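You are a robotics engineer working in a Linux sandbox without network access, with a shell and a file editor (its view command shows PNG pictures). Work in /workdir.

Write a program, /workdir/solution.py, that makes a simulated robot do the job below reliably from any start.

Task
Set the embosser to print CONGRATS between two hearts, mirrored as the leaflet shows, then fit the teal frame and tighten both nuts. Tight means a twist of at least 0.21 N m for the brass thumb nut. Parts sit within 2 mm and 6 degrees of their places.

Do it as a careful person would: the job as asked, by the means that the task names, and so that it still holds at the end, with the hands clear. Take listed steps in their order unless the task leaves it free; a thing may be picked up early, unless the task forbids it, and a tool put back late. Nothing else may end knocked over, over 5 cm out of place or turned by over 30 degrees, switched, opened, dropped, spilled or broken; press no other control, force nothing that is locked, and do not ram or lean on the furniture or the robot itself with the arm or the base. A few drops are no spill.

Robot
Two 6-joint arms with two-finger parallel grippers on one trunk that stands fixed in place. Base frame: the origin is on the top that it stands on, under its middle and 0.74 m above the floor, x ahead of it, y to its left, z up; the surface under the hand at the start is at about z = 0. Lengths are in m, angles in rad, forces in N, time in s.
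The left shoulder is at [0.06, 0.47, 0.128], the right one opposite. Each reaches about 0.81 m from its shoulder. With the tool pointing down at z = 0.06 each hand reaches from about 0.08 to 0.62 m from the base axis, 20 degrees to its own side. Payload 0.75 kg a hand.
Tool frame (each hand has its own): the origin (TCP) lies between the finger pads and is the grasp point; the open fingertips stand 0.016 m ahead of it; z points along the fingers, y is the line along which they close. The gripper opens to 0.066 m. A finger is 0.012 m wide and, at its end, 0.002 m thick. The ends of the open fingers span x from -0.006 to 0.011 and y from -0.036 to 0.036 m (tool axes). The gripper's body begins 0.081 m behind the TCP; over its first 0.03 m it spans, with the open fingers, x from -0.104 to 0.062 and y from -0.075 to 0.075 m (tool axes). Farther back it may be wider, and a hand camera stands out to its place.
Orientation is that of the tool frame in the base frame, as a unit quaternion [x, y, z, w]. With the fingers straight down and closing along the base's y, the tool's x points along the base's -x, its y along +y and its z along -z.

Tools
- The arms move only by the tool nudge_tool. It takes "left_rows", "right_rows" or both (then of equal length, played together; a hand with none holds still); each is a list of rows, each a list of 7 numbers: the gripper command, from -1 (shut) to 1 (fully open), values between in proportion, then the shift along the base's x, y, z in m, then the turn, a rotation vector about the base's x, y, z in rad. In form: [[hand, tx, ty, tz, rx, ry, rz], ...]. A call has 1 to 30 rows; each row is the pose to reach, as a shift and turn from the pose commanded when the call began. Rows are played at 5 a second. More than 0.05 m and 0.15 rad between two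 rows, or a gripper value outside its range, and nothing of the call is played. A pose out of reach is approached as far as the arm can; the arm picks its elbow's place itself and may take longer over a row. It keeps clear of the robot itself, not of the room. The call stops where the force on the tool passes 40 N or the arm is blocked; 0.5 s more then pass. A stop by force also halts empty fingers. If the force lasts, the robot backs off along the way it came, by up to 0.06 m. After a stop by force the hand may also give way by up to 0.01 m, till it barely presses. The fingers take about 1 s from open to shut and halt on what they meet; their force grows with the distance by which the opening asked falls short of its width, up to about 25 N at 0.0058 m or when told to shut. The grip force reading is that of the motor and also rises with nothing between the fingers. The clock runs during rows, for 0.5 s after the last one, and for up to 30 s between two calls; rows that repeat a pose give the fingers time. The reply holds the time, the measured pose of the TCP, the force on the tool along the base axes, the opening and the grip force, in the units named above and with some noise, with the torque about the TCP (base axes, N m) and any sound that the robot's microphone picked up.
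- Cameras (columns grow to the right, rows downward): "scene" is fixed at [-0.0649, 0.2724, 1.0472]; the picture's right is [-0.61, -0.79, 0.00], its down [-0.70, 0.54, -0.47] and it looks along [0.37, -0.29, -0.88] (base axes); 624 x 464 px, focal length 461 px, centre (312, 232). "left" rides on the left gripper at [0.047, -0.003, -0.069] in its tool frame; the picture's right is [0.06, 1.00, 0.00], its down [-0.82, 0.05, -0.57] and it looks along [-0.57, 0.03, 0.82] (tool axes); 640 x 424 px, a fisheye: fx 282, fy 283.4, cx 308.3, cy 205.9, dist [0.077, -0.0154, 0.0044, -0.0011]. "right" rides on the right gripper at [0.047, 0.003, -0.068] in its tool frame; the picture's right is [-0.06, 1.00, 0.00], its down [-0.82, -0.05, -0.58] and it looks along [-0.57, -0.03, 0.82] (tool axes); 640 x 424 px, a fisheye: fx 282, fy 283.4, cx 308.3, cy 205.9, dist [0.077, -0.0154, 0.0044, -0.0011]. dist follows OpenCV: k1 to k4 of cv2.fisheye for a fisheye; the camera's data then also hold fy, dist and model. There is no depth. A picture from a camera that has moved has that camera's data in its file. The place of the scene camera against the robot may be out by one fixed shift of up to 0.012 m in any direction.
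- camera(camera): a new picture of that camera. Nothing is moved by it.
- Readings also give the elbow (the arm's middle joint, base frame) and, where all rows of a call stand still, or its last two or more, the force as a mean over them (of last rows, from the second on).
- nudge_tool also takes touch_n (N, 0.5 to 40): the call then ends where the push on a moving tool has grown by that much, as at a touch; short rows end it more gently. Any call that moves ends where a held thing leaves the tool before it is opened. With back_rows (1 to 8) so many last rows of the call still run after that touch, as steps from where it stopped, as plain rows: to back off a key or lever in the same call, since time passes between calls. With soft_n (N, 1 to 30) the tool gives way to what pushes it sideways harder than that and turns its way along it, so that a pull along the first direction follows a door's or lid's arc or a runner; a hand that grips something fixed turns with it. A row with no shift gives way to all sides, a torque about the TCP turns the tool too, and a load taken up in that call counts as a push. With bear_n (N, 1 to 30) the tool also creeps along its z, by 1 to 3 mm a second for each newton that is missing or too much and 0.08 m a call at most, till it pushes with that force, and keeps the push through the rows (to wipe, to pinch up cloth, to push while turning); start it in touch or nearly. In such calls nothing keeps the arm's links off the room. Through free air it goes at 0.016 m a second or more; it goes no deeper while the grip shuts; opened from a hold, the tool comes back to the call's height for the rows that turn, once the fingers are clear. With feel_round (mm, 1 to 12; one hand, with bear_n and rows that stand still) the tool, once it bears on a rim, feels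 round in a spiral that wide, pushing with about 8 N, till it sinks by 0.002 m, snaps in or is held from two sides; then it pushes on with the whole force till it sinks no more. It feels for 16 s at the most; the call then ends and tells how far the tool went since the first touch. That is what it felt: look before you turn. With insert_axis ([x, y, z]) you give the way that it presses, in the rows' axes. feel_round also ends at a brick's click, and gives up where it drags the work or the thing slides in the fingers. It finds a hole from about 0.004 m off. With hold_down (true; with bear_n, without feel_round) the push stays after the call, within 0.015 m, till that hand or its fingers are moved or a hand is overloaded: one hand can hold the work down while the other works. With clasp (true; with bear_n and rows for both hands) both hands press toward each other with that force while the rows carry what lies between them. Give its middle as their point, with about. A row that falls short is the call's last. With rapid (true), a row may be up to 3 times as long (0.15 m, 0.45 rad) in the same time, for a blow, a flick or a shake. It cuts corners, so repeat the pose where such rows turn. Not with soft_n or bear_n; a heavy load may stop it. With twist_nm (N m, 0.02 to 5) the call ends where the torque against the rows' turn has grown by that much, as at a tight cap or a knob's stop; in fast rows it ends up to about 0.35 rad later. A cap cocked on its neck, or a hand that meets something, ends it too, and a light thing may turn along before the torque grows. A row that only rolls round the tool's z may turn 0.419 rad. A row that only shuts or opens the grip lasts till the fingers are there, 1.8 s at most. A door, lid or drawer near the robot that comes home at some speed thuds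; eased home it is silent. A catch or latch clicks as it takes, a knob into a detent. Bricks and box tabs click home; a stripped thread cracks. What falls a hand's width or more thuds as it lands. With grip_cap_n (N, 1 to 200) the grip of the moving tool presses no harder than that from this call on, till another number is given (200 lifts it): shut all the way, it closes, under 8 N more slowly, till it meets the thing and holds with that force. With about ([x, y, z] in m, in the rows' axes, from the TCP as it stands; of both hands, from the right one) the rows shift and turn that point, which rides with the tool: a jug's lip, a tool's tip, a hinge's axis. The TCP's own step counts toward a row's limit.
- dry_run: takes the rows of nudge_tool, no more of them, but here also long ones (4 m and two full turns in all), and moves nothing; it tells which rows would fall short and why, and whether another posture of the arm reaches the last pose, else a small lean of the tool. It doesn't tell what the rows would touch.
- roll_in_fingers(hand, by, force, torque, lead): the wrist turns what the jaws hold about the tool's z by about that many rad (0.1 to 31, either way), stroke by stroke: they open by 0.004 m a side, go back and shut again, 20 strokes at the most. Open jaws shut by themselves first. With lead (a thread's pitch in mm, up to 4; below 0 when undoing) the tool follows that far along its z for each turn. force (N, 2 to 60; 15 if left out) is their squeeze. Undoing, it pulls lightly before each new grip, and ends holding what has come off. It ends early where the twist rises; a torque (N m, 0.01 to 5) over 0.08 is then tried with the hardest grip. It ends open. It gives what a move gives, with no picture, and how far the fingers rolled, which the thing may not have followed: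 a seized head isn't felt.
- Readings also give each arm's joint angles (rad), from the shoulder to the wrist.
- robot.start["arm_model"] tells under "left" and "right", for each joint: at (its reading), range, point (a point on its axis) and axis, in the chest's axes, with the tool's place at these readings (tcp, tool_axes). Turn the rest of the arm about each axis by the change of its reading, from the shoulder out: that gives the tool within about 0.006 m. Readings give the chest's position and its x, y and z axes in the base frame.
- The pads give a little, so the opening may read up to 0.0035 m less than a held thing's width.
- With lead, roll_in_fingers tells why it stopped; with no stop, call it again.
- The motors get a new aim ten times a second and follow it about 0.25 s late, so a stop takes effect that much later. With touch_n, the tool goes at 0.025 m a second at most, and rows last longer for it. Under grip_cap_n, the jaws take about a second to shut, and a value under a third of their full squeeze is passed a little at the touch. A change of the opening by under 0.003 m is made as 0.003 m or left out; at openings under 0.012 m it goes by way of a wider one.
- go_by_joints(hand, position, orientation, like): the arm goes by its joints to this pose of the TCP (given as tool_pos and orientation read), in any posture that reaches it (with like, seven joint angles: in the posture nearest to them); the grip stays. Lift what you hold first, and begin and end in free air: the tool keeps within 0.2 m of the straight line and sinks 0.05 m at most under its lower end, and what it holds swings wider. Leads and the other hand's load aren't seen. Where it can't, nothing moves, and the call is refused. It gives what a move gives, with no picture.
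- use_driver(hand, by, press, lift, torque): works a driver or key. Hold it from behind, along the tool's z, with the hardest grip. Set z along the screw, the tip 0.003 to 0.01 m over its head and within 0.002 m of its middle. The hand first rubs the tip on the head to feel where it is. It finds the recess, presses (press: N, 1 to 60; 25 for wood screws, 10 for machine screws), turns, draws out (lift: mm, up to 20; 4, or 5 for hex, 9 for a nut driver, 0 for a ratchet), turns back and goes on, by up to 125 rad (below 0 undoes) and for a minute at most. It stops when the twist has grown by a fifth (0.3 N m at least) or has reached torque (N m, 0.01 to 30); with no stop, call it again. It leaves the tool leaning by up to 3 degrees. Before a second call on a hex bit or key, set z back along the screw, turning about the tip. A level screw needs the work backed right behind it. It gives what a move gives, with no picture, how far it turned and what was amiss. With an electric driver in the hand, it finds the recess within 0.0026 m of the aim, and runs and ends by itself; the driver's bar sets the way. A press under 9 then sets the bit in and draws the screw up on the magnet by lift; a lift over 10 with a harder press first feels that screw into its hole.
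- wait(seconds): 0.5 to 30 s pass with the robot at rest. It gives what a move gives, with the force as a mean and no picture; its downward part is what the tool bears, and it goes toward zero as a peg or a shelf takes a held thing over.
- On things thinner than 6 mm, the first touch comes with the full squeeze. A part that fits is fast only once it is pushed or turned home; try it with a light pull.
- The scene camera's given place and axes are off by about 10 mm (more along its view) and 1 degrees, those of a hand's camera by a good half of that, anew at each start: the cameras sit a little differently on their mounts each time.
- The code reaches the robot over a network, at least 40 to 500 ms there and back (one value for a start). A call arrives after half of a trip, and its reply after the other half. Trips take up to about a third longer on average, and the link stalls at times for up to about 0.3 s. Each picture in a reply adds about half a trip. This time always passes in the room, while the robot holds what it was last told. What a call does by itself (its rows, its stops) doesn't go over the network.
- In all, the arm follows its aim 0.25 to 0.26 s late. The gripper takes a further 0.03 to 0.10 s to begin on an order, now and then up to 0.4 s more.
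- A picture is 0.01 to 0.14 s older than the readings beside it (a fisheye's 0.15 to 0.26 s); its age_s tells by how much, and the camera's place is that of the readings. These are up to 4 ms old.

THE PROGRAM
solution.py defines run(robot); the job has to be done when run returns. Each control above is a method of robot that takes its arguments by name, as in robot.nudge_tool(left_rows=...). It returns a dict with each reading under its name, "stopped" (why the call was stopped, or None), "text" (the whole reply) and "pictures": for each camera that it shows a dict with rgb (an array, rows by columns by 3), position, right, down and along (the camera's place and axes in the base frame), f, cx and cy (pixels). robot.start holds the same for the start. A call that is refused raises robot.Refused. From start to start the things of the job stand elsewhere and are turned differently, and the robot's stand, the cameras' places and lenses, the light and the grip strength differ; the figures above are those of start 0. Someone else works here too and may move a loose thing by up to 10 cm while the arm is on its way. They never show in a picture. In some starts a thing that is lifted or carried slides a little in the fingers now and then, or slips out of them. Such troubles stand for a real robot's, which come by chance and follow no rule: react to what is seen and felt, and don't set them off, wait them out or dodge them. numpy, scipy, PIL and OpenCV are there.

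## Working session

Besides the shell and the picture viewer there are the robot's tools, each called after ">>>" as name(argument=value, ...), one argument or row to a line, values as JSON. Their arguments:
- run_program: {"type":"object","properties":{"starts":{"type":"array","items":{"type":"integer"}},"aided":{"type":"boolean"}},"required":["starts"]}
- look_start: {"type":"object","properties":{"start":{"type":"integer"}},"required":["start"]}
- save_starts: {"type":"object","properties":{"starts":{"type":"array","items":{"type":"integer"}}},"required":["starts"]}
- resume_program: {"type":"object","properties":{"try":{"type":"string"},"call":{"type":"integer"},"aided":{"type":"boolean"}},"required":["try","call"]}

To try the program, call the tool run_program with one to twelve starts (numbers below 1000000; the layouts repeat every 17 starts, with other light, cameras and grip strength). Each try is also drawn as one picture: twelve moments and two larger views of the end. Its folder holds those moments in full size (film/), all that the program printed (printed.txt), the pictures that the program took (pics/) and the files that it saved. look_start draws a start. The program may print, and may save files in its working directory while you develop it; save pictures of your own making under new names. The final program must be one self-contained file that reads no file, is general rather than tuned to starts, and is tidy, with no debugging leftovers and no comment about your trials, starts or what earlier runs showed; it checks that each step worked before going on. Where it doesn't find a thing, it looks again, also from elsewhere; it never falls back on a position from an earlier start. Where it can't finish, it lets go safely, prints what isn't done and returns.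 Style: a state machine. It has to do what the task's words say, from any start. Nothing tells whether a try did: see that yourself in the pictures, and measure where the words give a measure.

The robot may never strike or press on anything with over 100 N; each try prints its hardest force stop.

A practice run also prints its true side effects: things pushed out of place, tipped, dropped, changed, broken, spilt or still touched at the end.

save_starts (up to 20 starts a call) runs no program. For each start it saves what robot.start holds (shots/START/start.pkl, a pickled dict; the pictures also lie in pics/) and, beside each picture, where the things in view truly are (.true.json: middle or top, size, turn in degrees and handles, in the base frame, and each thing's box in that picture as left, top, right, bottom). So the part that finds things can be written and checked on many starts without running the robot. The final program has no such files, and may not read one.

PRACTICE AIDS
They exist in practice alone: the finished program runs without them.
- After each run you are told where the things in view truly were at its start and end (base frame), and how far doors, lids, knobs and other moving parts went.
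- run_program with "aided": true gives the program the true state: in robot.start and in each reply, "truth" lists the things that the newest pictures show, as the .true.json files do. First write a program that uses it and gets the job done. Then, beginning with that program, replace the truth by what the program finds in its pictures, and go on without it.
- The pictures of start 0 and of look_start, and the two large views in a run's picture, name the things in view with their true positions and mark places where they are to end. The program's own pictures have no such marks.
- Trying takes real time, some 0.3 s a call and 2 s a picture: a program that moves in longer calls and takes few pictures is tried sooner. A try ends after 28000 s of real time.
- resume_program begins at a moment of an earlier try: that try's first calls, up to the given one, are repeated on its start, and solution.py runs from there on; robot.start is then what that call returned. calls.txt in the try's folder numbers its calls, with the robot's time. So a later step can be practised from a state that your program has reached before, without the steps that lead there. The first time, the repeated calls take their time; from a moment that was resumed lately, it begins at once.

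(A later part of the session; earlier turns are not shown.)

```bash
cd /workdir; cat src/i_job.py
```

```text
# ---------------------------------------------------------------- the job

State = enum.Enum("State", "FIND_RAIL SURVEY CHOOSE SEARCH APPROACH GRASP RELAY CARRY SEAT RELEASE "
                           "VERIFY RUN_DOWN TIGHTEN CHECK RECOVER FINISH DONE")

OVERVIEWS = [(0.39, -0.17, 0.36), (0.33, -0.15, 0.3), (0.33, -0.3, 0.33), (0.3, -0.05, 0.33), (0.42, -0.22, 0.3)]
LOOKOUTS = {"right": [(0.3, -0.15), (0.18, -0.08), (0.07, -0.2), (0.2, -0.33), (0.3, -0.52), (0.38, -0.4),
                      (0.52, -0.48)],
            "left": [(0.36, -0.05), (0.48, 0.1), (0.35, 0.15), (0.22, 0.1), (0.1, 0.12)]}
IN_PLACE = spread(*mm(0.6, 0.6, 0.3), 0.005, 0.005, 0.03)
SEATING_TWIST = 0.1
TIGHTENING_TWISTS = [0.33] * 5 + [0.3] * 2 + [0.26] * 4 + [0.24] * 3 + [0.22] * 6       # N m; 0.21 is tight
MOST_MISHAPS = 25


class Job:
    """The state machine: each state is a method that gives the next state."""

    def __init__(self, robot):
        self.robot, self.scene = robot, Scene(robot)
        self.right, self.left = self.scene.arms
        self.steps = list_steps()
        self.state = State.FIND_RAIL
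        self.step = self.part = self.grip = self.origin = None
        self.arm = self.right
        self.parked = set()
        self.surveyed = self.row_checked = False
        self.lookouts, self.search_round = [], 0
        self.last_seen = None
        self.shunned = []                   # poses of the tool at which a grip has failed
        self.mishaps = 0
        self.trouble = None

    def run(self):
        while self.state is not State.DONE:
            try:
                self.state = getattr(self, self.state.name.lower())()
            except (Interrupted, self.robot.Refused) as reason:
                print(f"{self.state.name}: {reason}")
                self.state = State.DONE if self.state is State.FINISH else State.RECOVER

    def give_up(self, trouble):
        self.trouble = trouble
        return State.FINISH

    # -- moving about

    def room(self, arm=None):
        return Room(self.scene, arm or self.arm)

    def holding(self):
        return self.part is not None and self.part.carrier is self.arm

    def travel(self, arm, q):
        if q is None:
            raise Interrupted(f"the {arm.side} arm cannot reach")
        self.parked.discard(arm)
        arm.follow(self.room(arm).route(q, arm.opening))

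    def rise(self, arm, height=HOVER):
        arm.follow([list(np.linspace(arm.q, self.room(arm).lifted(arm.q, height), 4)[1:])], 0.06, touching=True)

    def park(self, arm):
        if arm not in self.parked:
            self.travel(arm, arm.solve(flat(0.3, arm.shoulder[1], 0, 0.27) @ DOWN))
            self.parked.add(arm)

    def take_turn(self, arm):
        """Gives the table to one arm."""
        self.park(self.left if arm is self.right else self.right)
        self.arm = arm

    def look_from_afar(self, arm, target, distance, yaws=(0,)):
        q = self.room(arm).vantage(np.array([*target[:2], 0]), distance, yaws)
        if q is None:
            return None
        self.travel(arm, q)
        view = self.scene.observe(arm)
        if self.scene.rail and not self.scene.leaflet:
            self.scene.find_leaflet(view)
        return view

    # -- finding things

    def find_rail(self):
        """Finds the rail, the frame and the leaflet: at first, and again if one of them has been moved."""
        scene, found = self.scene, set()
        if not self.holding():
            self.take_turn(self.right)
        for x, y, distance in OVERVIEWS:
            view = self.look_from_afar(self.arm, (x, y), distance)
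            if view is None:
                continue
            if scene.frame and scene.frame.carrier or scene.frame in view.seen or scene.find_frame(view):
                found.add("frame")
            if scene.rail in view.seen or "frame" in found and scene.find_rail(view):
                found.add("rail")
            if len(found) == 2 and not scene.leaflet:
                scene.find_leaflet(view)
            if len(found) == 2 and scene.leaflet:
                return State.CHOOSE if self.surveyed else State.SURVEY
        return self.give_up("the rail, the frame or the leaflet was not found")

    def survey(self):
        for arm in self.scene.arms:
            self.take_turn(arm)
            for target in LOOKOUTS[arm.side]:
                view = self.look_from_afar(arm, target, 0.27)
                if view:
                    self.scene.track(view, self.scene.leaflet)
                    self.scene.find_clutter(view)
        self.surveyed = True
        return State.CHOOSE

    def search(self):
        """Looks for the step's part from one more place: near where it was last seen, then farther, then closer up."""
        if not self.lookouts:
            self.search_round += 1
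            if self.search_round > 3:
                return self.give_up(f"the part for {self.step.name} was not found")
            jitter = (self.search_round - 1) * 0.05 * np.array([(-1) ** self.search_round, 1])
            self.lookouts = [target + jitter for side in LOOKOUTS.values() for target in side]
            if self.last_seen is not None:
                self.lookouts += [self.last_seen[:2] + 0.07 * np.array(way) for way in
                                  ((0, 0), (1, 0), (-1, 0), (0, 1), (0, -1))]
                self.lookouts.sort(key=lambda target: np.linalg.norm(target - self.last_seen[:2]))
        target = self.lookouts.pop(0)
        self.take_turn(self.left if target[1] > 0.03 else self.right)
        yaws = np.roll([0, -1.2, 1.2], 1 - self.search_round)
        self.look_from_afar(self.arm, target, 0.22 if self.search_round == 1 else 0.18, yaws)
        return State.CHOOSE

    # -- fetching

    def choose(self):
        scene = self.scene
        if self.holding():
            return State.CARRY if self.grip.direct else State.RELAY
        step = next((step for step in self.steps if not step.done), None)
        if step is None or step.kind == "frame" and not self.row_checked:
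            return State.CHECK
        if step is not self.step:
            self.step, self.last_seen, self.shunned = step, None, []
        if step.tries > 12:
            return self.give_up(f"{step.name} could not be fitted")
        if step.part:
            self.part = step.part
            return State.RUN_DOWN
        parts = [scene.frame] if step.kind == "frame" else [part for part in scene.loose() if part.kind == step.kind]
        if not parts:
            return State.SEARCH
        self.lookouts, self.search_round = [], 0
        for part, home in itertools.product(parts, step.homes if step.may_be_home else ()):
            miss = np.abs(gap(scene.rail.pose() @ home, part.pose()))
            if np.all(miss < [3 * MM, 3 * MM, step.rest + 3 * MM, 0.1, 0.1, 0.27]):
                self.part, step.home, step.may_be_home = part, home, False
                part.put(self.place(step.rest / 2), IN_PLACE + spread(0, 0, step.rest / 2, 0, 0, 0), scene.rail)
                return State.VERIFY
        home = apply(scene.rail.pose(), step.homes[0][:3, 3])
        plans = [(plan_grip(scene, step, part.pose(), [part], shun=self.shunned), part) for part in parts]
        plans = [(grip.cost + 3 * np.linalg.norm(part.position() - home), grip, part) for grip, part in plans if grip]
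        if not plans:
            return self.give_up(f"the part for {step.name} cannot be gripped where it is")
        _, self.grip, self.part = min(plans, key=lambda plan: plan[0])
        return State.APPROACH

    def approach(self):
        """Hovers over the part, and makes sure that it is still there."""
        grip, part = self.grip, self.part
        self.take_turn(grip.arm)
        self.step.tries += 0.5
        self.last_seen = part.position()
        grip.arm.set_opening(grip.opening)
        self.travel(grip.arm, self.room().lifted(grip.q, HOVER))
        view = self.scene.observe(grip.arm)
        if part not in view.seen:
            self.shunned.append(grip.arm.tool_at(grip.q))
            if part is self.scene.frame:
                return State.FIND_RAIL
            self.scene.forget(part)
            return State.CHOOSE
        if part.kind != self.step.kind:
            return State.CHOOSE
        q = grip.arm.solve(part.pose() @ grip.hold, grip.q, roll_slack=0.13)
        if q is None or np.abs(q - grip.q).max() > 0.15 or np.linalg.norm(part.position() - self.last_seen) > 0.015 or \
                Room(self.scene, grip.arm, [part]).clearance([grip.arm.tool_at(q)], grip.opening) < 0:
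            return State.CHOOSE
        grip.q = q
        return State.GRASP

    def grasp(self):
        arm, part, step = self.arm, self.part, self.step
        step.tries += 0.5
        goal = arm.tool_at(self.grip.q)
        self.shunned.append(goal)
        arm.follow([list(np.linspace(arm.q, self.room().lifted(self.grip.q, 0.02), 3)[1:]), [self.grip.q]], 0.05)
        if np.linalg.norm(gap(arm.pose(), goal)[:3]) > 1.2 * MM:
            arm.settle(goal, 1.2 * MM)
        arm.set_opening(0)
        if abs(arm.opening - JAWS.get(step.kind, TILE_JAWS).width + 1.5 * MM) > 3.5 * MM:
            arm.set_opening(self.grip.opening)
            self.rise(arm)
            return State.CHOOSE
        self.shunned.pop()
        self.origin, step.may_be_home = part.pose(), True
        # the pads centre the part between them and square it up
        local = inv(arm.pose()) @ part.pose()
        square = inv(self.grip.hold)
        pitch = rotvec(local[:3, :3] @ square[:3, :3].T)[1]
        local = pose(rot(Y_AXIS * pitch) @ square[:3, :3], local[:3, 3] * (1, 0, 1))
        sides = adjoint(inv(pose(local[:3, :3])))
        part.put(arm.pose() @ local, sides @ spread(*mm(1, 0.4, 1), 0.008, 0.015, 0.008) @ sides.T, arm)
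        self.rise(arm)
        return State.CHOOSE

    def relay(self):
        """Sets the part down where it can be gripped in the way that fitting it needs."""
        arm, part = self.arm, self.part
        spot = plan_relay(self.scene, self.step, arm, part)
        if spot is None:
            return self.give_up(f"there is no free place to set down the part for {self.step.name}")
        self.bring_over(spot)
        self.scene.observe(arm)
        if self.room().distances(apply(spot, [5 * MM * UP]))[0] < 0.025:
            self.step.tries += 0.5
            return State.RELAY
        self.set_down(spot)
        return State.CHOOSE

    def bring_over(self, spot):
        q = self.arm.solve(spot @ inv(self.part.local), roll_slack=0.2)
        self.travel(self.arm, q if q is None else self.room().lifted(q, HOVER))

    def set_down(self, spot):
        arm, part = self.arm, self.part
        arm.glide(shift(z=5 * MM) @ spot @ inv(part.local))
        arm.glide(shift(z=-1 * MM) @ spot @ inv(part.local), 0.02, touching=True)
        T = part.pose()
        arm.set_opening(JAWS.get(self.step.kind, TILE_JAWS).openings[1])
        part.put(flat(*T[:2, 3], yaw_of(T)), on_table(2 * MM, 0.05))
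        self.rise(arm)

    # -- fitting

    def place(self, height):
        """The pose of the part at some height over its home."""
        return self.scene.rail.pose() @ shift(z=height) @ self.step.home

    def height(self):
        """How high the part's highest key point is over its home."""
        points = np.c_[self.step.key_points, np.zeros(len(self.step.key_points))]
        return apply(inv(self.place(0)) @ self.part.pose(), points)[:, 2].max()

    def carry(self):
        arm, part, step, scene = self.arm, self.part, self.step, self.scene
        finish = best_home(scene, step, arm, inv(part.local))
        if finish is None:
            self.grip.direct = False
            return State.RELAY
        step.home = finish[1]
        q = arm.solve(self.place(step.mouth) @ inv(part.local))
        self.travel(arm, q if q is None else self.room().lifted(q, 0.03))
        view = scene.observe(arm)
        if not any(scene.rail in (thing, thing.carrier) for thing in view.seen):
            step.tries += 1
            return State.FIND_RAIL
        return State.SEAT

    def line_up(self, offset):
        """Trims the wrist until the shoulder alone would take the part into the mouth."""
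        arm, step = self.arm, self.step
        for slack in np.linspace(1, 1.5, 12) * step.slack:
            goal = self.place(step.mouth) @ shift(*offset)
            if step.kind == "nut":
                goal[:3, :3] = self.part.pose()[:3, :3]
            turns, (x, y, _, yaw) = arm.fine_step(self.part.pose(), goal)
            points = step.key_points @ goal[:2, :2].T
            misses = ((x, y) + yaw * points[:, ::-1] * (-1, 1)) @ goal[:2, :2]
            if np.abs(misses).max() < slack:
                return True
            if np.abs(turns[arm.WRIST]).max() > 0.03:
                return False
            arm.turn_joints(turns, arm.WRIST)
        return False

    def sink_to(self, height):
        """Moves the part up or down by the shoulder alone, which keeps it in line."""
        arm = self.arm
        lever = (adjoint(shift(*-self.part.position())) @ arm.chain(arm.q)[1])[2, 1]
        arm.turn_joints(np.eye(6)[1] * (height - self.height()) / lever, arm.SHOULDER)

    def seat(self):
        arm, part, step, scene = self.arm, self.part, self.step, self.scene
        step.tries += 0.5
        for attempt in range(10):
            arm.glide(self.place(step.mouth + 4 * MM) @ inv(part.local), 0.04)
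            scene.observe(arm)
            offset = 0.25 * MM * max(attempt - 1, 0) ** 0.7 * np.array([math.cos(2.4 * attempt), math.sin(2.4 * attempt)])
            if self.height() < step.mouth + 1 * MM or not self.line_up(offset):
                continue
            for beyond in (1.3 * MM, 2.8 * MM):
                self.sink_to(step.mouth - step.catch - beyond)
                if step.kind in ("frame", "nut"):
                    scene.observe(arm)
                if self.height() < step.mouth - step.catch:
                    return State.RELEASE
            scene.rail.doubt(on_table(0.5 * MM, 0.004))
            self.sink_to(step.mouth + 4 * MM)
        self.grip.direct = False
        self.rise(arm)
        return State.RELAY

    def release(self):
        """Lowers the engaged part all the way, and lets go."""
        arm, part, step, scene = self.arm, self.part, self.step, self.scene
        if self.height() > step.rest + 8 * MM:
            arm.glide(self.place(step.rest + 1 * MM) @ inv(part.local), 0.015, touching=True)
        self.sink_to(step.rest)
        arm.set_opening(JAWS.get(step.kind, TILE_JAWS).openings[1])
        scene.rail.doubt(on_table(0.5 * MM, 0.004))
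        part.put(self.place(step.rest), IN_PLACE, scene.rail)
        self.rise(arm)
        return State.VERIFY

    def sight(self, part):
        """Whether a part on the rail shows: from here, or else from two other places."""
        for yaws in (None, (0, 0.6, -0.6), (1.2, -1.2, 0.6)):
            view = self.look_from_afar(self.arm, part.position(), 0.15, yaws) if yaws else self.scene.observe(self.arm)
            if view and part is not self.scene.frame:
                self.scene.track(view, part, anyhow(2 * MM, 0.08))
            if view and part in view.seen:
                return True
        return False

    def verify(self):
        """Looks whether the part is home (a nut: on its stud), and if so counts it as fitted."""
        part, step, scene = self.part, self.step, self.scene
        if not self.sight(part) or not step.is_home(part, step.rest):
            self.take_back(step, part)
            return State.CHOOSE
        step.part, step.done = part, step.kind != "nut"
        if part is scene.frame:
            scene.pin_frame(step.home)
        return State.CHOOSE

    def take_back(self, step, part):
        """The step's part is not in its place."""
        self.last_seen = part.position()
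        self.scene.forget(part)
        step.part, step.done = None, False

    # -- tightening

    def see_nut(self):
        """Measures the nut on its stud, and the rail, which a stroke may have nudged."""
        self.scene.rail.doubt(on_table(0.5 * MM, 0.003))
        self.part.doubt(spread(0, 0, 0.7 * MM, 0, 0, 0))
        return self.part in self.scene.observe(self.arm).seen

    def centre_on_nut(self, offset=0.0):
        arm = self.arm
        for _ in range(3):
            goal = on_nut(self.part.pose(), yaw_of(arm.pose() @ DOWN)) @ shift(-offset)
            miss = np.abs(gap(arm.pose(), goal))
            if np.all(miss[:5] < [1.2 * MM, 1.2 * MM, 1.3 * MM, 0.035, 0.035]):
                break
            arm.glide(goal)

    def stroke(self, turn, pace, squeeze, twist):
        """Grips the nut, turns it, lets go and turns back; tells whether the nut resisted with that twist."""
        arm, start = self.arm, self.arm.q
        resisted = arm.screw(turn, pace, THREAD_PITCH, squeeze, twist)
        if abs(arm.opening - JAWS["nut"].width) > 6 * MM:
            raise Interrupted("the nut is not between the fingers")
        arm.set_opening(TURNING_OPENING)
        arm.roll((start - arm.q) @ arm.roll_way)
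        self.see_nut()
        return resisted

    def run_down(self):
        """Spins the nut down its stud, stroke by stroke, until it meets the frame."""
        part, step = self.part, self.step
        step.tries += 2
        arms = sorted(self.scene.arms, key=lambda arm: arm is not self.arm)
        arm, plan = next(((arm, plan) for arm in arms if (plan := plan_strokes(self.scene, arm, part))), (None, None))
        if plan is None:
            return self.give_up(f"there is no room to turn {step.name}")
        start, span = plan
        self.take_turn(arm)
        arm.set_opening(TURNING_OPENING)
        self.travel(arm, self.room().lifted(start, 0.025))
        if not self.see_nut():
            if not self.sight(part):
                self.take_back(step, part)
            return State.CHOOSE
        resisted = False
        for _ in range(math.ceil(1.7 * step.rest / THREAD_PITCH * 2 * math.pi / span)):
            self.centre_on_nut()
            if self.height() > 1.2 * THREAD_PITCH and not resisted:
                resisted = self.stroke(span, 0.4, 10, SEATING_TWIST)
            elif resisted := self.stroke(min(span, 2.2), 0.1, FULL_SQUEEZE, SEATING_TWIST):
                return State.TIGHTEN
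        self.rise(arm)
        return State.CHOOSE

    def tighten(self):
        """Twists as hard as the pads hold, in short strokes, until the wrist has felt well over the twist asked for."""
        for twist in TIGHTENING_TWISTS:
            self.centre_on_nut(2 * MM)
            if self.stroke(0.6, 0.03, FULL_SQUEEZE, twist) and self.height() < 1.5 * MM:
                print(f"{self.step.name} holds a twist of {twist} N m")
                self.step.done = True
                break
        self.step.tries += 2
        self.rise(self.arm)
        return State.CHOOSE

    def check(self):
        """Looks along the rail, before the frame covers the tiles and at the end."""
        scene, placed, seen = self.scene, [step for step in self.steps if step.done], set()
        self.take_turn(self.right)
        for x in (0.06, -0.06):
            view = self.look_from_afar(self.arm, apply(scene.rail.pose(), x * X_AXIS), 0.16)
            if view and scene.rail not in view.seen:
                self.mishaps += 1
                return State.FIND_RAIL if self.mishaps < MOST_MISHAPS else self.give_up("the rail does not show")
            seen |= view.seen if view else set()
        amiss = [step for step in placed if not ((step.part in seen or self.sight(step.part)) and step.is_home(step.part))]
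        if len(placed) == len(self.steps):
            for step in amiss:
                print(f"{step.name} was not seen in its place at the end")
            return State.FINISH
        for step in amiss:
            self.take_back(step, step.part)
        self.row_checked = not amiss
        return State.CHOOSE

    # -- when things go wrong

    def recover(self):
        """After a stop: notes whether the part is still in the fingers, and gets the hand into free air."""
        arm, part = self.arm, self.part
        self.mishaps += 1
        if self.mishaps > MOST_MISHAPS:
            return self.give_up("too many moves were stopped")
        if self.holding() and arm.opening < JAWS.get(part.kind, TILE_JAWS).width - 6 * MM:
            self.last_seen = part.position()
            self.scene.forget(part)
        if not self.holding():
            arm.set_opening(max(arm.opening, TURNING_OPENING))
        if arm.pose()[2, 3] < 0.09:
            self.rise(arm)
        return State.CHOOSE if self.surveyed else State.FIND_RAIL

    def finish(self):
        """Says what is not done, puts back what a hand still holds, and takes the hands away."""
        for step in self.steps:
            if not step.done:
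                print(f"not done: {step.name}")
        print(self.trouble or "the job is done")
        if self.holding():
            self.bring_over(self.origin)
            self.set_down(self.origin)
        for arm in self.scene.arms:
            self.park(arm)
        return State.DONE
```

```bash
cd /workdir; cat dev/rec.py; cat dev/rp.py; cat dev/build.sh; cat dev/t21.py dev/t22.py; ls runs | tail -8; ls runs/021_start0 runs/021_start3
```

```text
# ---- development harness
import pickle, time, traceback, sys, os, io
np.set_printoptions(precision=1, suppress=True, linewidth=200)
class Recorder:
    def __init__(s, robot):
        s._r = robot; s.start = robot.start; s.Refused = robot.Refused; s.log = [("start", {}, robot.start)]; s.clock = 0; s.n = 0; s.now = robot.start.get("truth", [])
    def __getattr__(s, name):
        f = getattr(s._r, name)
        def call(**k):
            r = f(**k); s.clock = r.get("clock", s.clock); s.n += 1; s.last = r
            c = dict(r); c["pictures"] = {n: {**p, "rgb": cv2.imencode(".png", p["rgb"])[1]} for n, p in r.get("pictures", {}).items()}
            s.log.append((name, k, c))
            if r.get("truth"): s.now = r["truth"]
            return r
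        return call
    def save(s): pickle.dump(s.log, open("log.pkl", "wb"))
class _P(pickle.Pickler):
    def persistent_id(s, o):
        if isinstance(o, Recorder): return ("robot",)
        if isinstance(o, enum.Enum): return ("state", o.name)
        if isinstance(o, type) and globals().get(o.__name__) is o: return ("class", o.__name__)
        if id(o) in s.shared: return ("shared", s.shared[id(o)])
class _U(pickle.Unpickler):
    def persistent_load(s, p):
        return s.robot if p[0] == "robot" else State[p[1]] if p[0] == "state" else s.shared[p[1]] if p[0] == "shared" else globals()[p[1]]
def _shared(job): return [job.scene.glyphs, job.scene.templates, job.right.lens, job.left.lens] + [g.outline for g in job.scene.glyphs.values()]
def _dump(o, name, shared=()):
    p = _P(open(name, "wb")); p.shared = {id(x): i for i, x in enumerate(shared)}; p.dump(o)
def _load(name, robot, shared=()):
    u = _U(open(name, "rb")); u.robot = robot; u.shared = shared; return u.load()
def load_job(folder, n, robot): return _load(f"{folder}/ck/{n:04d}.pkl", robot, _load(f"{folder}/ck/shared.pkl", robot))
LOG = None
def say(*a): print(*a, file=LOG, flush=True)
def instrument(robot):
    obs = Scene.observe
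    def observe(s, arm):
        v = obs(s, arm)
        _dump(JOB, f"ck/p{robot.n:04d}.pkl", _shared(JOB)) if os.environ.get("CKPICS") else None
        say(f"   pic {robot.n}", arm.side, " ".join(f"{t.kind}:{f.count}/{len(f.error)}" + ("" if t in v.seen else "!") for t, f in v.attempts.items() if f), "parts", "".join(p.kind[0] if p not in v.seen else "[" + p.kind[0] + "]" for p in s.loose()),
            *(["held", pose_to_step(inv(JOB.grip.hold @ JOB.part.local) ) * 1e3] if JOB.holding() else []))
        return v
    Scene.observe = observe
    tj = Arm.turn_joints
    def turn_joints(s, step, joints):
        q = s.q; tj(s, step, joints)
        say(f"   turn {robot.n}", (step * 1e3)[joints], "got", (s.q - q) * 1e3, *(["at", pose_to_step(inv(JOB.place(0)) @ JOB.part.pose()) * 1e3] if JOB.holding() else []))
    Arm.turn_joints = turn_joints
    sk = Job.stroke
    def stroke(s, turn, pace, squeeze, twist):
        at = (inv(s.arm.pose()) @ s.part.pose())[:3, 3] * 1e3; r = sk(s, turn, pace, squeeze, twist)
        t = [x for x in robot.now if "nut" in x["name"] and np.linalg.norm(np.array(x["centre"][:2]) - s.part.position()[:2]) < .04] + [x for x in robot.now if "rail" in x["name"]]
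        say(f"   stroke {robot.n}", turn, twist, r, at, "h %.2f" % (s.height() * 1e3), *(["yaw", (t[0]["yaw"] - t[1]["yaw"]) % 360, t[0]["centre"][2], t[1]["centre"][:2], t[1]["yaw"]] if len(t) == 2 else []))
        return r
    Job.stroke = stroke
    for st in State:
        name = st.name.lower()
        if not hasattr(Job, name): continue
        def wrapped(s, f=getattr(Job, name), name=name):
            _dump(s, f"ck/{robot.n:04d}.pkl", _shared(s)) if not os.path.exists(f"ck/{robot.n:04d}.pkl") else None
            t = time.process_time(); say(f"{robot.n} t={robot.clock:.0f} {name}", s.step.name if s.step else "", s.arm.side)
            r = f(s)
            if name == "choose" and r is State.APPROACH: say("   grip", s.grip.arm.side, s.part.position() * 1e3, "direct", s.grip.direct, "cost %.1f" % s.grip.cost, "open", s.grip.opening, "q", [round(float(x), 2) for x in s.grip.q], "cpu %.1f" % (time.process_time() - t))
            if name == "grasp": say("   opening", s.arm.opening)
            if name == "verify": say("   done", bool(s.step.part), pose_to_step(inv(s.place(0)) @ s.part.pose()) * 1e3)
            return r
        setattr(Job, name, wrapped)
def run(robot):
    global JOB, LOG
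    robot = Recorder(robot); os.makedirs("ck", exist_ok=True); LOG = open("trace.txt", "w")
    try:
        if RESUME: JOB = load_job(*RESUME, robot); robot.n = RESUME[1]
        else: JOB = Job(robot)
        _dump(_shared(JOB), "ck/shared.pkl"); instrument(robot)
        (globals().get("experiment") or Job.run)(JOB)
        print("errors", [a.error[:6] / DEG for a in JOB.scene.arms], "clock", robot.clock)
    except Exception: traceback.print_exc(file=sys.stdout)
    finally: robot.save()
RESUME = None
import re
exec(open('/workdir/dev/lib.py').read()); exec(open('/workdir/dev/rec.py').read())
class Done(BaseException): pass
class Replay(Recorder):
    class Refused(Exception): pass
    def __init__(s, run, n=0, stop=10**9):
        s.log=pickle.load(open(f'/workdir/runs/{run}/log.pkl','rb')); s.start=s.log[0][2]; s.stop=stop; s.clock=0; s.now=[]
        m=re.findall(r'^RESUME *= *\(.*, *(\d+)\)',open(f'/workdir/runs/{run}/solution.py').read(),re.M); s.base=int(m[-1]) if m else 0; s.n=n
    def entry(s,n):
        name,k,r=s.log[n-s.base]; r=dict(r); r['pictures']={c:{**p,'rgb':cv2.imdecode(p['rgb'],1)} for c,p in r['pictures'].items()}; return name,k,r
    def __getattr__(s,name):
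        def call(**k):
            s.n+=1
            if s.n>s.stop or s.n-s.base>=len(s.log): raise Done()
            nm,_,r=s.entry(s.n); assert nm==name,(s.n,nm,name); s.clock=r.get('clock',s.clock); s.now=r.get('truth',s.now); return r
        return call
def job_at(run,n):
    """the job's state just before call n is answered (n is a picture), by feeding readings"""
    cks=sorted(int(f[:4]) for f in os.listdir(f'/workdir/runs/{run}/ck') if f[0] in '01'); k=max(c for c in cks if c<n)
    R=REP.get(run) or REP.setdefault(run,Replay(run)); R.n=k; job=load_job(f'/workdir/runs/{run}',k,R)
    for i in range(k+1,n):
        nm,kw,r=R.entry(i); R.n=i
        if nm=='camera': R.n=i-1; job.scene.observe(job.right if kw['camera']=='right' else job.left)
        else:
            for a in job.scene.arms: a.read(r) if a.side+'_rows' in kw or kw.get('hand')==a.side else None
    R.n=n-1
    return job,R,(job.right if R.entry(n)[1]['camera']=='right' else job.left)
REP={}
def show(run,n,sc=3,box=None,draw=True):
    job,R,arm=job_at(run,n); v=job.scene.observe(arm); im=big(R.entry(n)[2]['pictures'][arm.side]['rgb'],sc)
    if draw:
        for t,f in v.attempts.items(): drawfit(im,arm.lens,f,sc,{'rail':(255,128,0),'frame':(0,255,255)}.get(t.kind,(0,255,0)))
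    if box: im=im[box[1]*sc:box[3]*sc,box[0]*sc:box[2]*sc].copy()
    return label(im,f'{run} {n}'),job,v
if __name__=='__main__':
    run=sys.argv[1]; sc=int(sys.argv[2]); box=eval(sys.argv[3]); cols=int(sys.argv[4])
    sheet([show(run,abs(int(n)),sc,box,int(n)>0)[0] for n in sys.argv[5:]],cols,'/workdir/dev/a.png')
#!/bin/bash
# usage: dev/build.sh [extra files appended]
cd /workdir; cat src/*.py "$@" > solution.py; python3 -m py_compile solution.py; rm -rf __pycache__; wc -l solution.py
exec(open('/workdir/dev/rp.py').read().split("if __name__")[0])
run=sys.argv[1]; side=sys.argv[2]; lo,hi=int(sys.argv[3]),int(sys.argv[4])
R=Replay(run); np.set_printoptions(precision=1)
for n in range(max(lo,1),min(hi,len(R.log))):
    if R.log[n][0]=='camera' and R.log[n][1]['camera']==side:
        job,RR,arm=job_at(run,n); v=job.scene.observe(arm); sc=job.scene
        sd=np.sqrt(np.diag(sc.belief.cov)[arm.slot][:6])/DEG
        print(n,'q',arm.q.round(2),'err',arm.error[:6]/DEG,'sd',sd,'cam',pose_to_step(inv(nominal_mount(side))@arm.camera.local)*1e3,' '.join(f"{t.kind}:{f.count}/{len(f.error)}" for t,f in v.attempts.items() if f and t.kind in('rail','frame')),''.join(t.kind[0] for t in v.seen if t in sc.parts), sc.rail.position()*1e3 if sc.rail else '')
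exec(open('/workdir/dev/rp.py').read().split("if __name__")[0])
R=Replay(sys.argv[1])
for n in range(int(sys.argv[2]),int(sys.argv[3])):
    nm,k,r=R.log[n]
    if nm!='nudge_tool': print(n,nm); continue
    s='right' if 'right_rows' in k else 'left'; rows=np.array(k[s+'_rows'])
    print(n,len(rows),'g%.1f'%rows[-1,0],rows[-1,1:]*1e3,'pos',np.array(r[s+'_tool_pos'])*1e3,'F',r[s+'_wrist_force'],r[s+'_opening'],(r['stopped'] or '')[:40],[l[:90] for l in r['text'].split('\n') if 'reach' in l])
017_start0
018_start0
019_start0
020_start0
021_start0
021_start1
021_start3
021_start4
runs/021_start0:
calls.txt
ck
film
film.png
log.pkl
pics
printed.txt
solution.py
trace.txt

runs/021_start3:
calls.txt
ck
film
film.png
log.pkl
pics
printed.txt
solution.py
trace.txt
```

View /workdir/start0/pics/000_scene.png

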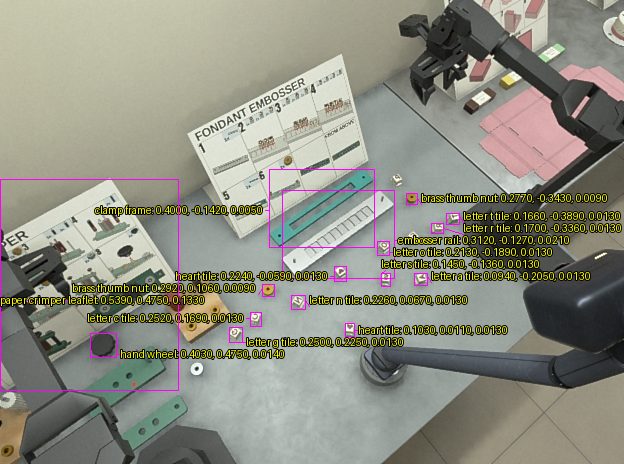

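```bash
cd /workdir; cat runs/021_start0/trace.txt | cut -c1-190 | sed -n 1,140p
```

```text
0 t=0 find_rail  right
   pic 3 right  parts 
3 t=7 survey  right
   pic 5 right rail:238/261 frame:120/120 parts [♥][N][P][n]
   pic 7 right rail:167/183 frame:161/162 parts [♥][N]Pn[S][O]
   pic 9 right rail:189/199 frame:178/182 parts ♥NPn[S][O][A][♥][E]
   pic 11 right rail:78/91 frame:60/62 parts ♥N[P][n][S][O]A♥[E][R][T]
   pic 13 right rail:104/107 frame:106/106 parts ♥N[P][n]SOA♥ERT
   pic 15 right rail:92/95 frame:132/134 parts ♥N[P]nSOA♥ERT
   pic 17 right  parts ♥NPnSOA♥ERT
   pic 20 left rail:237/245 frame:187/190 parts ♥NPnSOA♥ERT[n]
   pic 22 left frame:42/42 parts ♥NPnSOA♥ERTn
   pic 24 left rail:138/141 frame:128/130 parts ♥NPnSOA♥ERTn
   pic 26 left rail:128/150 frame:31/31 parts [♥][N]PnSOA♥ERT[n][C][G]
   pic 28 left rail:36/42 frame:54/56 parts ♥[N]PnSOA[♥]ERT[n][C][G]
28 t=67 choose  left
   grip right [215.7 -59.    0. ] direct True cost 0.1 open 0.038 q [1.19, 0.43, 1.66, 0.04, 1.03, -0.32] cpu 1.2
28 t=67 approach tile 1 (heart) left
   pic 32 right rail:82/82 frame:49/50 parts [N]PnSOA♥ERTnCG[♥]
32 t=83 choose tile 1 (heart) right
   grip right [226.7  21.9  -0. ] direct True cost 0.0 open 0.038 q [1.22, 0.69, 1.21, 0.03, 1.23, -0.31] cpu 1.9
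32 t=83 approach tile 1 (heart) right
   pic 35 right rail:52/60 frame:32/32 parts [N]PnSOA[♥]ERTn[C]G[♥]
35 t=89 grasp tile 1 (heart) right
   opening 0.0179
38 t=98 choose tile 1 (heart) right
38 t=98 carry tile 1 (heart) right
   pic 41 right rail:69/69 frame:59/60 ♥:51/60 parts NPnS[O]A♥ERTnCG held [ -1.7   0.    1.2   1.5 -17.4   1.4]
41 t=106 seat tile 1 (heart) right
   pic 43 right rail:63/63 frame:55/56 ♥:50/58 parts NPnS[O]A♥ERTnCG held [ -1.9  -0.    1.4   3.2 -23.5   0.1]
   turn 44 [-0.  -8.8  2.1] got [-0.3  0.5  0.3  3.4 -5.7 -5. ] at [-0.4 -0.4  8.8 -5.2 13.4  4.9]
   turn 45 [-3.  -3.3  6.6] got [-0.4 -0.2 -0.2 -0.4 -5.1  4.6] at [-1.1  0.7  8.9 -0.9 17.1  0.3]
   turn 46 [-1.9  2.2  1.3] got [ 0.2  0.5  0.2 -3.6 -3.7  0.9] at [-1.2  1.7  8.7  3.5 17.1  1.6]
   turn 47 [1.5 5.9 0.8] got [-0.2 -0.8 -0.1  0.6  3.9 -0.2] at [-0.7  1.1  9.   1.  15.4  1.2]
   turn 48 [17.8] got [-0.5 17.3  0.7 -0.1  1.7 -0.2] at [  1.1  -0.6   2.8 -12.9   1.9   1. ]
48 t=120 release tile 1 (heart) right
   turn 49 [8.6] got [-1.3  8.6 -1.6 -0.5 -1.3  0.1] at [  1.5  -0.2   0.2 -16.6  -2.2  -0.1]
51 t=126 verify tile 1 (heart) right
   pic 52 right rail:87/87 frame:57/58 ♥:79/96 parts N[P][n]S[O]A♥ERTnCG
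   done True [  1.7  -0.3  -2.7   0.5 -29.1   3.1]
52 t=126 choose tile 1 (heart) right
   grip left [242.8 169.   -0. ] direct False cost 14.0 open 0.038 q [1.15, 0.22, 2.02, -0.26, 0.92, 1.93] cpu 1.0
52 t=126 approach tile 2 (C) right
   pic 57 left frame:11/11! parts NPnSOA♥ERT[n][C]G
57 t=144 grasp tile 2 (C) left
   opening 0.0179
60 t=153 choose tile 2 (C) left
60 t=153 relay tile 2 (C) left
   pic 62 left rail:43/46 frame:11/19! C:63/71 parts NPnSOA♥ERTnG held [ 0.3  0.1 -0.4 -0.6 -1.9 -0.5]
66 t=165 choose tile 2 (C) left
   grip right [139.9  70.    0. ] direct True cost 0.4 open 0.038 q [1.41, 0.78, 1.04, 0.04, 1.3, -2.35] cpu 0.1
66 t=165 approach tile 2 (C) left
   pic 71 right  parts NPnSOA[♥]ERTn[C]G
71 t=184 grasp tile 2 (C) right
   opening 0.0179
74 t=192 choose tile 2 (C) right
74 t=192 carry tile 2 (C) right
   pic 77 right rail:73/73 frame:59/59 C:63/68 parts NPnS[O]A♥ERTnG held [ 1.  -0.  -2.4 -0.3  6.5  0.6]
77 t=205 seat tile 2 (C) right
   pic 79 right rail:61/63 frame:50/50 C:64/68 ♥:31/34 parts NPnS[O]A♥ERTnG held [ 1.  -0.  -2.4 -0.9  5.   1.8]
   turn 80 [-0.8 -8.2 -1.4] got [  0.2   0.2   0.8  -2.6 -11.3  -0.6] at [-0.7  1.1  9.1 10.2  6.8  0.4]
   turn 81 [17.5] got [ 0.1 13.9  0.2 -1.6 -2.1  0.4] at [ 0.2  0.5  4.   2.9 -2.6  1.1]
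81 t=213 release tile 2 (C) right
   turn 82 [11.2] got [-0.6 12.2 -0.1  0.6 -1.8  0.8] at [ 0.9 -0.1 -0.4 -4.4 -9.5 -0.5]
84 t=219 verify tile 2 (C) right
   pic 85 right rail:94/94 frame:56/56 C:103/109 ♥:66/71 parts N[P][n]S[O]A♥ERTnG
   done True [ 0.8  0.1 -0.5 -1.9 -8.5  5.5]
85 t=219 choose tile 2 (C) right
   grip right [ 205.4 -189.1   -0.5] direct True cost 0.0 open 0.038 q [1.07, 0.09, 2.19, 0.04, 0.84, 2.61] cpu 0.1
85 t=219 approach tile 3 (O) right
   pic 88 right rail:62/62 frame:40/40 C:54/89! parts NPnS[O][A]♥[E][R]TnG
88 t=224 grasp tile 3 (O) right
   opening 0.0179
91 t=233 choose tile 3 (O) right
91 t=233 carry tile 3 (O) right
   pic 93 right rail:72/72 frame:59/59 O:68/76 ♥:34/36 parts NPnSA♥ERTnG held [-1.4 -0.1 -2.  -2.  -2.7 -2.6]
93 t=236 seat tile 3 (O) right
   pic 95 right rail:68/70 frame:49/49 O:67/76 C:40/50 ♥:45/53 parts NPnSA♥ERTnG held [-1.5 -0.1 -2.1 -0.4 -2.9 -2. ]
   turn 96 [ 0.7 -2.6 -0.8] got [-0.1  0.3  0.1  0.6  1.7  1.6] at [-0.3  0.1  8.9  1.9  8.9 -2.5]
   turn 97 [ 0.3 -4.5 -2.7] got [ 0.1 -0.1  0.1  1.9 -5.4 -5.1] at [ 0.9 -0.3  9.  -0.4  3.8  1.7]
   turn 98 [15.9] got [-1.5 17.2 -0.3 -0.3 -2.7 -0. ] at [-0.4 -0.   2.5  8.7 14.5  0.6]
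98 t=246 release tile 3 (O) right
   turn 99 [7.2] got [ 0.2  6.3 -0.2 -0.2 -2.  -0.6] at [-0.5  0.1  0.1 11.3 17.6  1.5]
101 t=251 verify tile 3 (O) right
   pic 102 right rail:103/103 frame:56/56 O:109/115 C:74/83 ♥:57/69 parts NP[n]SA♥ERTnG
   done True [-1.3  0.1 -1.7 10.4 20.8  6.3]
102 t=251 choose tile 3 (O) right
   grip right [217.   66.3  -0.1] direct True cost 0.0 open 0.038 q [1.26, 0.83, 0.94, 0.04, 1.35, 2.52] cpu 0.2
102 t=251 approach tile 4 (N) right
   pic 105 right rail:132/177 frame:107/111 parts [N]PnSA[♥]ERT[n]G
105 t=258 choose tile 4 (N) right
   grip right [217.   66.2  -0.2] direct True cost 0.0 open 0.038 q [1.26, 0.84, 0.94, 0.04, 1.35, 2.49] cpu 0.2
105 t=258 approach tile 4 (N) right
   pic 108 right rail:125/168 frame:110/117 parts [N]PnSA[♥]ERT[n]G
108 t=261 grasp tile 4 (N) right
   opening 0.0179
111 t=270 choose tile 4 (N) right
111 t=270 carry tile 4 (N) right
   pic 113 right rail:86/89 frame:59/59 N:62/81 C:48/52 ♥:56/69 parts PnSA♥ERTnG held [ 0.5 -0.   0.7 -1.5  2.2 -0.9]
113 t=274 seat tile 4 (N) right
   pic 115 right rail:80/83 frame:52/52 N:71/82 O:43/50 C:49/67 ♥:48/60 parts PnSA♥ERTnG held [ 0.6 -0.   0.4 -1.6  8.2  0.4]
   turn 116 [-1.  -7.3  1.6] got [ -0.2  -0.8   1.1  -0.1 -12.2  -0.1] at [-1.3  1.   9.7  7.9 -2.1  1. ]
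   turn 117 [-0.4  3.4  1.2] got [-0.   0.3 -0.1  0.4  8.5 -0. ] at [ 0.1 -0.3  9.6  2.1 -8.5  0.8]
   turn 118 [-0.7 -4.9  1.2] got [  0.2   0.1   0.1  -0.4 -12.    0.1] at [-1.9  1.5  9.6  9.9  0.4  1.1]
   turn 119 [-0.7  7.   1.4] got [-0.1  0.   0.2  0.   2.  -0. ] at [-1.5  1.1  9.5  8.5 -1.3  1. ]
   turn 120 [-0.5  4.7  1.3] got [-0.6 -0.2  0.6 -0.   8.  -0.2] at [ 0.2  0.   9.4  3.1 -7.8  0.7]
   turn 121 [ 0.7 -4.1  0.3] got [-0.1 -0.  -0.6  0.2  5.4 -0.1] at [  0.9  -0.6   9.6  -0.  -11.3   0.5]
   turn 122 [ 0.7 -8.6  0.2] got [ -0.4  -0.   -0.6  -0.1 -12.8  -0.2] at [-1.4  1.6  9.8  8.7 -1.   0.3]
   turn 123 [ 1.7  5.1 -0.6] got [ 0.1 -0.2  0.3  0.7 -0.4 -0.1] at [-1.5  1.5  9.8  8.4 -0.4  0.1]
   turn 124 [ 0.9  5.2 -0.3] got [ 0.6 -0.1  0.1 -0.2  8.   0.3] at [-0.2  0.1  9.8  3.4 -6.6  0.5]
   turn 125 [17.7] got [-0.5 11.9  0.3 -0.1  1.5  0.3] at [  1.3  -0.8   5.   -5.3 -17.2  -0.2]
   turn 126 [9.7] got [-0.6  3.3 -3.2  0.5  2.1 -0.4] at [  1.1  -0.5   4.6  -7.1 -18.5  -0.7]
   turn 127 [-14.1] got [  0.5 -11.7  -2.1  -0.9   6.8  -0.1] at [  0.6  -0.1   9.8  -1.9 -13.6   0.2]
   pic 129 right rail:79/84 frame:51/51 N:68/82 O:51/57 C:53/70 ♥:46/60 parts PnSA♥ERTnG held [ 0.7 -0.   0.2 -1.9  8.3  0.5]
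   turn 130 [-4.2 -3.7  2.9] got [-0.6 -0.6  0.1 -7.3 -2.1  3.1] at [ 0.   1.1 10.5  5.8 -0.8  0.8]
   turn 131 [ 4.4 -1.7 -1.4] got [-0.3 -0.4  0.   1.8 -2.5  1.8] at [-0.6  1.3 10.7  6.3  2.4 -2.2]
   turn 132 [ 3.2  0.8 -3.8] got [ 0.3 -0.3  0.6  2.9 -7.8 -2.3] at [-2.2  1.8 10.7  9.2  9.7 -1.2]
   turn 133 [-0.4  7.8 -0.9] got [ 0.2  0.1  0.2  0.   5.3 -0.5] at [-1.3  0.9 10.6  5.7  5.5 -0.4]
   turn 134 [19.6] got [-0.2 19.5  0.1 -1.6  0.4 -0.5] at [  0.6  -0.2   2.8  -6.2 -10.7   0.7]
134 t=312 release tile 4 (N) right
   turn 135 [7.5] got [ 0.2  5.6 -0.4 -0.5 -1.9  0.1] at [  0.7  -0.2   0.7  -7.9 -13.4   1. ]
137 t=318 verify tile 4 (N) right
   pic 138 right rail:127/128 frame:56/56 N:112/116 O:83/90 C:74/82 ♥:60/69 parts Pn[S]A♥ERTnG
   done True [ 0.9 -0.2 -0.4 -1.3 -6.2 -0.1]
138 t=318 choose tile 4 (N) right
   grip left [240.  226.2  -0. ] direct False cost 15.5 open 0.038 q [1.22, 0.08, 2.27, -0.54, 0.84, 1.95] cpu 1.3
138 t=318 approach tile 5 (G) right
   pic 142 left frame:8/8! parts PnSA♥ERT[n][G]
142 t=334 grasp tile 5 (G) left
   opening 0.0179
147 t=346 choose tile 5 (G) left
147 t=346 relay tile 5 (G) left
   pic 149 left rail:77/91 frame:49/65 G:66/80 parts PnSA♥ERTn held [  1.4  -0.    0.5  -7.5 -10.2  -3.8]
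153 t=359 choose tile 5 (G) left
   grip right [215.8  54.9   0. ] direct True cost 0.3 open 0.038 q [1.27, 0.79, 1.03, 0.04, 1.31, -2.19] cpu 0.1
153 t=359 approach tile 5 (G) left
   pic 158 right rail:51/51 parts PnSA[♥]ERTn[G]
158 t=377 grasp tile 5 (G) right
   opening 0.0179
162 t=386 choose tile 5 (G) right
```

```bash
cd /workdir; ls -l --time-style=full-iso runs/021_start0/ck | awk '{print $7,$9}' | sed -n '2,6p;$p'; ls -l --time-style=full-iso runs/021_start0/pics | awk '{print $7,$9}' | sed -n '2,6p;$p'; ls runs/021_start0/pics | wc -l; head -20 runs/021_start0/calls.txt; for r in 0 1 3 4; do grep -c camera runs/021_start$r/calls.txt; tail -1 runs/021_start$r/calls.txt | cut -c1-100; ls -ld --time-style=full-iso runs/021_start$r/film.png; done; cat dev/lib.py
```

```text
18:27:09.531776261 0000.pkl
18:27:23.612633964 0003.pkl
18:28:28.927782126 0028.pkl
18:28:41.416730903 0032.pkl
18:28:49.659905858 0035.pkl
18:27:09.525388530 shared.pkl
00:00:00.000000000 000_left.json
00:00:00.000000000 000_left.png
00:00:00.000000000 000_right.json
00:00:00.000000000 000_right.png
00:00:00.000000000 000_scene.json
00:00:00.000000000 787_right.png
304
1 3.3 s nudge_tool
2 7.4 s nudge_tool
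3 7.7 s camera
4 15.3 s nudge_tool
5 15.7 s camera
6 19.1 s nudge_tool
7 19.4 s camera
8 23.3 s nudge_tool
9 23.6 s camera
10 27.7 s nudge_tool
11 28.0 s camera
12 32.5 s nudge_tool
13 32.9 s camera
14 36.5 s nudge_tool
15 36.8 s camera
16 40.3 s nudge_tool
17 40.6 s camera
18 44.8 s nudge_tool
19 51.3 s nudge_tool
20 51.6 s camera
149
727 1672.4 s nudge_tool
-rw-r--r-- 1 agent agent 1458803 1970-01-01 00:00:00.000000000 +0000 runs/021_start0/film.png
213
1038 1774.0 s nudge_tool
-rw-r--r-- 1 agent agent 1353467 1970-01-01 00:00:00.000000000 +0000 runs/021_start1/film.png
228
852 1992.0 s nudge_tool
-rw-r--r-- 1 agent agent 1320851 1970-01-01 00:00:00.000000000 +0000 runs/021_start3/film.png
123
454 981.5 s nudge_tool
-rw-r--r-- 1 agent agent 1362040 1970-01-01 00:00:00.000000000 +0000 runs/021_start4/film.png
import glob,os,json,pickle,sys
exec(''.join(open(f).read() for f in sorted(glob.glob('/workdir/src/*.py'))))
np.set_printoptions(precision=3,suppress=True,linewidth=190)
_L={}
def lens_of(p):
    k=(p['f'],p['cx'],p['cy'])
    if k not in _L: _L[k]=Lens(p)
    return _L[k]
def camT(p): return pose(orthonormal([p['right'],p['down'],p['along']]),p['position'])
def toolT(r,h): return pose(Rotation.from_quat(r[h+'_orientation']).as_matrix(),r[h+'_tool_pos'])
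def loadpic(f):
    d=json.load(open(f[:-4]+'.json')); d['rgb']=cv2.imread(f)[:,:,::-1].copy(); return d
def big(rgb,sc): return cv2.resize(np.ascontiguousarray(rgb[:,:,::-1]),None,fx=sc,fy=sc,interpolation=cv2.INTER_CUBIC)
def dots(im,uv,col,sc,r=1):
    for u in np.atleast_2d(uv):
        if np.all(np.abs(u)<5000): cv2.circle(im,tuple(np.round(((u+.5)*sc-.5)*16).astype(int).tolist()),r*16,col,-1,cv2.LINE_AA,4)
def drawfit(im,lens,fit,sc,col=(0,255,0)):
    if fit is None: return
    uv=lens.project(apply(fit.T,fit.rows[:,:3])); dots(im,uv[fit.error<1],col,sc,2); dots(im,uv[fit.error>=1],col,sc,3); dots(im,uv[fit.error>=1],(0,0,255),sc,2)
def sheet(ims,cols,name):
    ims=list(ims); H=max(i.shape[0] for i in ims); W=max(i.shape[1] for i in ims)
    ims=[np.pad(i,((0,H-i.shape[0]),(0,W-i.shape[1]),(0,0))) for i in ims]
    while len(ims)%cols: ims.append(np.zeros_like(ims[0]))
    cv2.imwrite(name,np.vstack([np.hstack(ims[k:k+cols]) for k in range(0,len(ims),cols)]))
def label(im,t,y=15,col=(0,255,255)): cv2.putText(im,str(t),(4,y),0,.5,col,1,cv2.LINE_AA); return im
def nominal_mount(h):
    return pose(Rotation.from_euler('xyz',[-35.08,0,86.55 if h=='left' else 93.45],True).as_matrix(),[.0471,-.0026 if h=='left' else .0026,-.0684])
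```

```bash
cd /workdir; cat > dev/timing.py <<'E'
import os,sys,numpy as np
from scipy.optimize import nnls
A=[];b=[]
for run in sys.argv[1:]:
    calls=[l.split() for l in open(f'runs/{run}/calls.txt')]
    t=[0]+[float(c[1]) for c in calls]; cam=[0]+[c[3]=='camera' for c in calls]
    ck=sorted((int(f[:4]),os.stat(f'runs/{run}/ck/{f}').st_mtime) for f in os.listdir(f'runs/{run}/ck') if f[0] in '01')
    print(run,(ck[-1][1]-ck[0][1])/60,'min',ck[0][1]%100000,ck[-1][1]%100000)
    for (a,ta),(c,tc) in zip(ck,ck[1:]):
        n=sum(cam[a+1:c+1]); A.append([n,c-a-n,t[c]-t[a]]); b.append(tc-ta)
A=np.array(A);b=np.array(b); x=nnls(A,b)[0]; print(x, A.sum(0)*x/len(sys.argv[1:]))
E
python3 dev/timing.py 021_start0 021_start1 021_start3 021_start4
python3 - <<'E'
import re
for r in (0,1,3):
    L=[l.split() for l in open(f'/workdir/runs/021_start{r}/trace.txt') if l[0]!=' ']
    tot={}
    for a,b in zip(L,L[1:]):
        d=tot.setdefault(a[2],[0,0]); d[0]+=int(b[0])-int(a[0]); d[1]+=float(b[1][2:])-float(a[1][2:])
    print(r,tot)
E
```

```text
021_start0 43.046516346931455 min 23229.531776189804 25812.32275700569
021_start1 69.80805043379466 min 23229.482310295105 27417.965336322784
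021_start3 46.59596084356308 min 23225.38361263275 26021.141263246536
021_start4 19.685247039794923 min 23227.800149917603 24408.914972305298
[0.         3.25865966 0.8184437 ] [   0.         1913.64788251 1304.51741443]
0 {'find_rail': [3, 7.0], 'survey': [25, 60.0], 'choose': [0, 0.0], 'approach': [71, 210.0], 'grasp': [74, 176.0], 'carry': [30, 78.0], 'seat': [185, 325.0], 'release': [40, 80.0], 'verify': [13, 0.0], 'relay': [24, 52.0], 'recover': [2, 4.0], 'check': [11, 33.0], 'run_down': [149, 360.0], 'tighten': [99, 280.0]}
1 {'find_rail': [3, 10.0], 'survey': [25, 51.0], 'choose': [0, 0.0], 'approach': [64, 170.0], 'grasp': [59, 137.0], 'carry': [84, 130.0], 'seat': [700, 1075.0], 'release': [37, 66.0], 'verify': [12, 0.0], 'relay': [18, 40.0], 'check': [5, 16.0], 'recover': [25, 60.0]}
3 {'find_rail': [9, 26.0], 'survey': [25, 51.0], 'choose': [0, 0.0], 'approach': [129, 415.0], 'grasp': [91, 204.0], 'carry': [36, 92.0], 'seat': [214, 321.0], 'release': [46, 85.0], 'verify': [23, 20.0], 'relay': [43, 128.0], 'check': [4, 9.0], 'run_down': [77, 166.0], 'tighten': [9, 19.0], 'search': [145, 443.0]}
```

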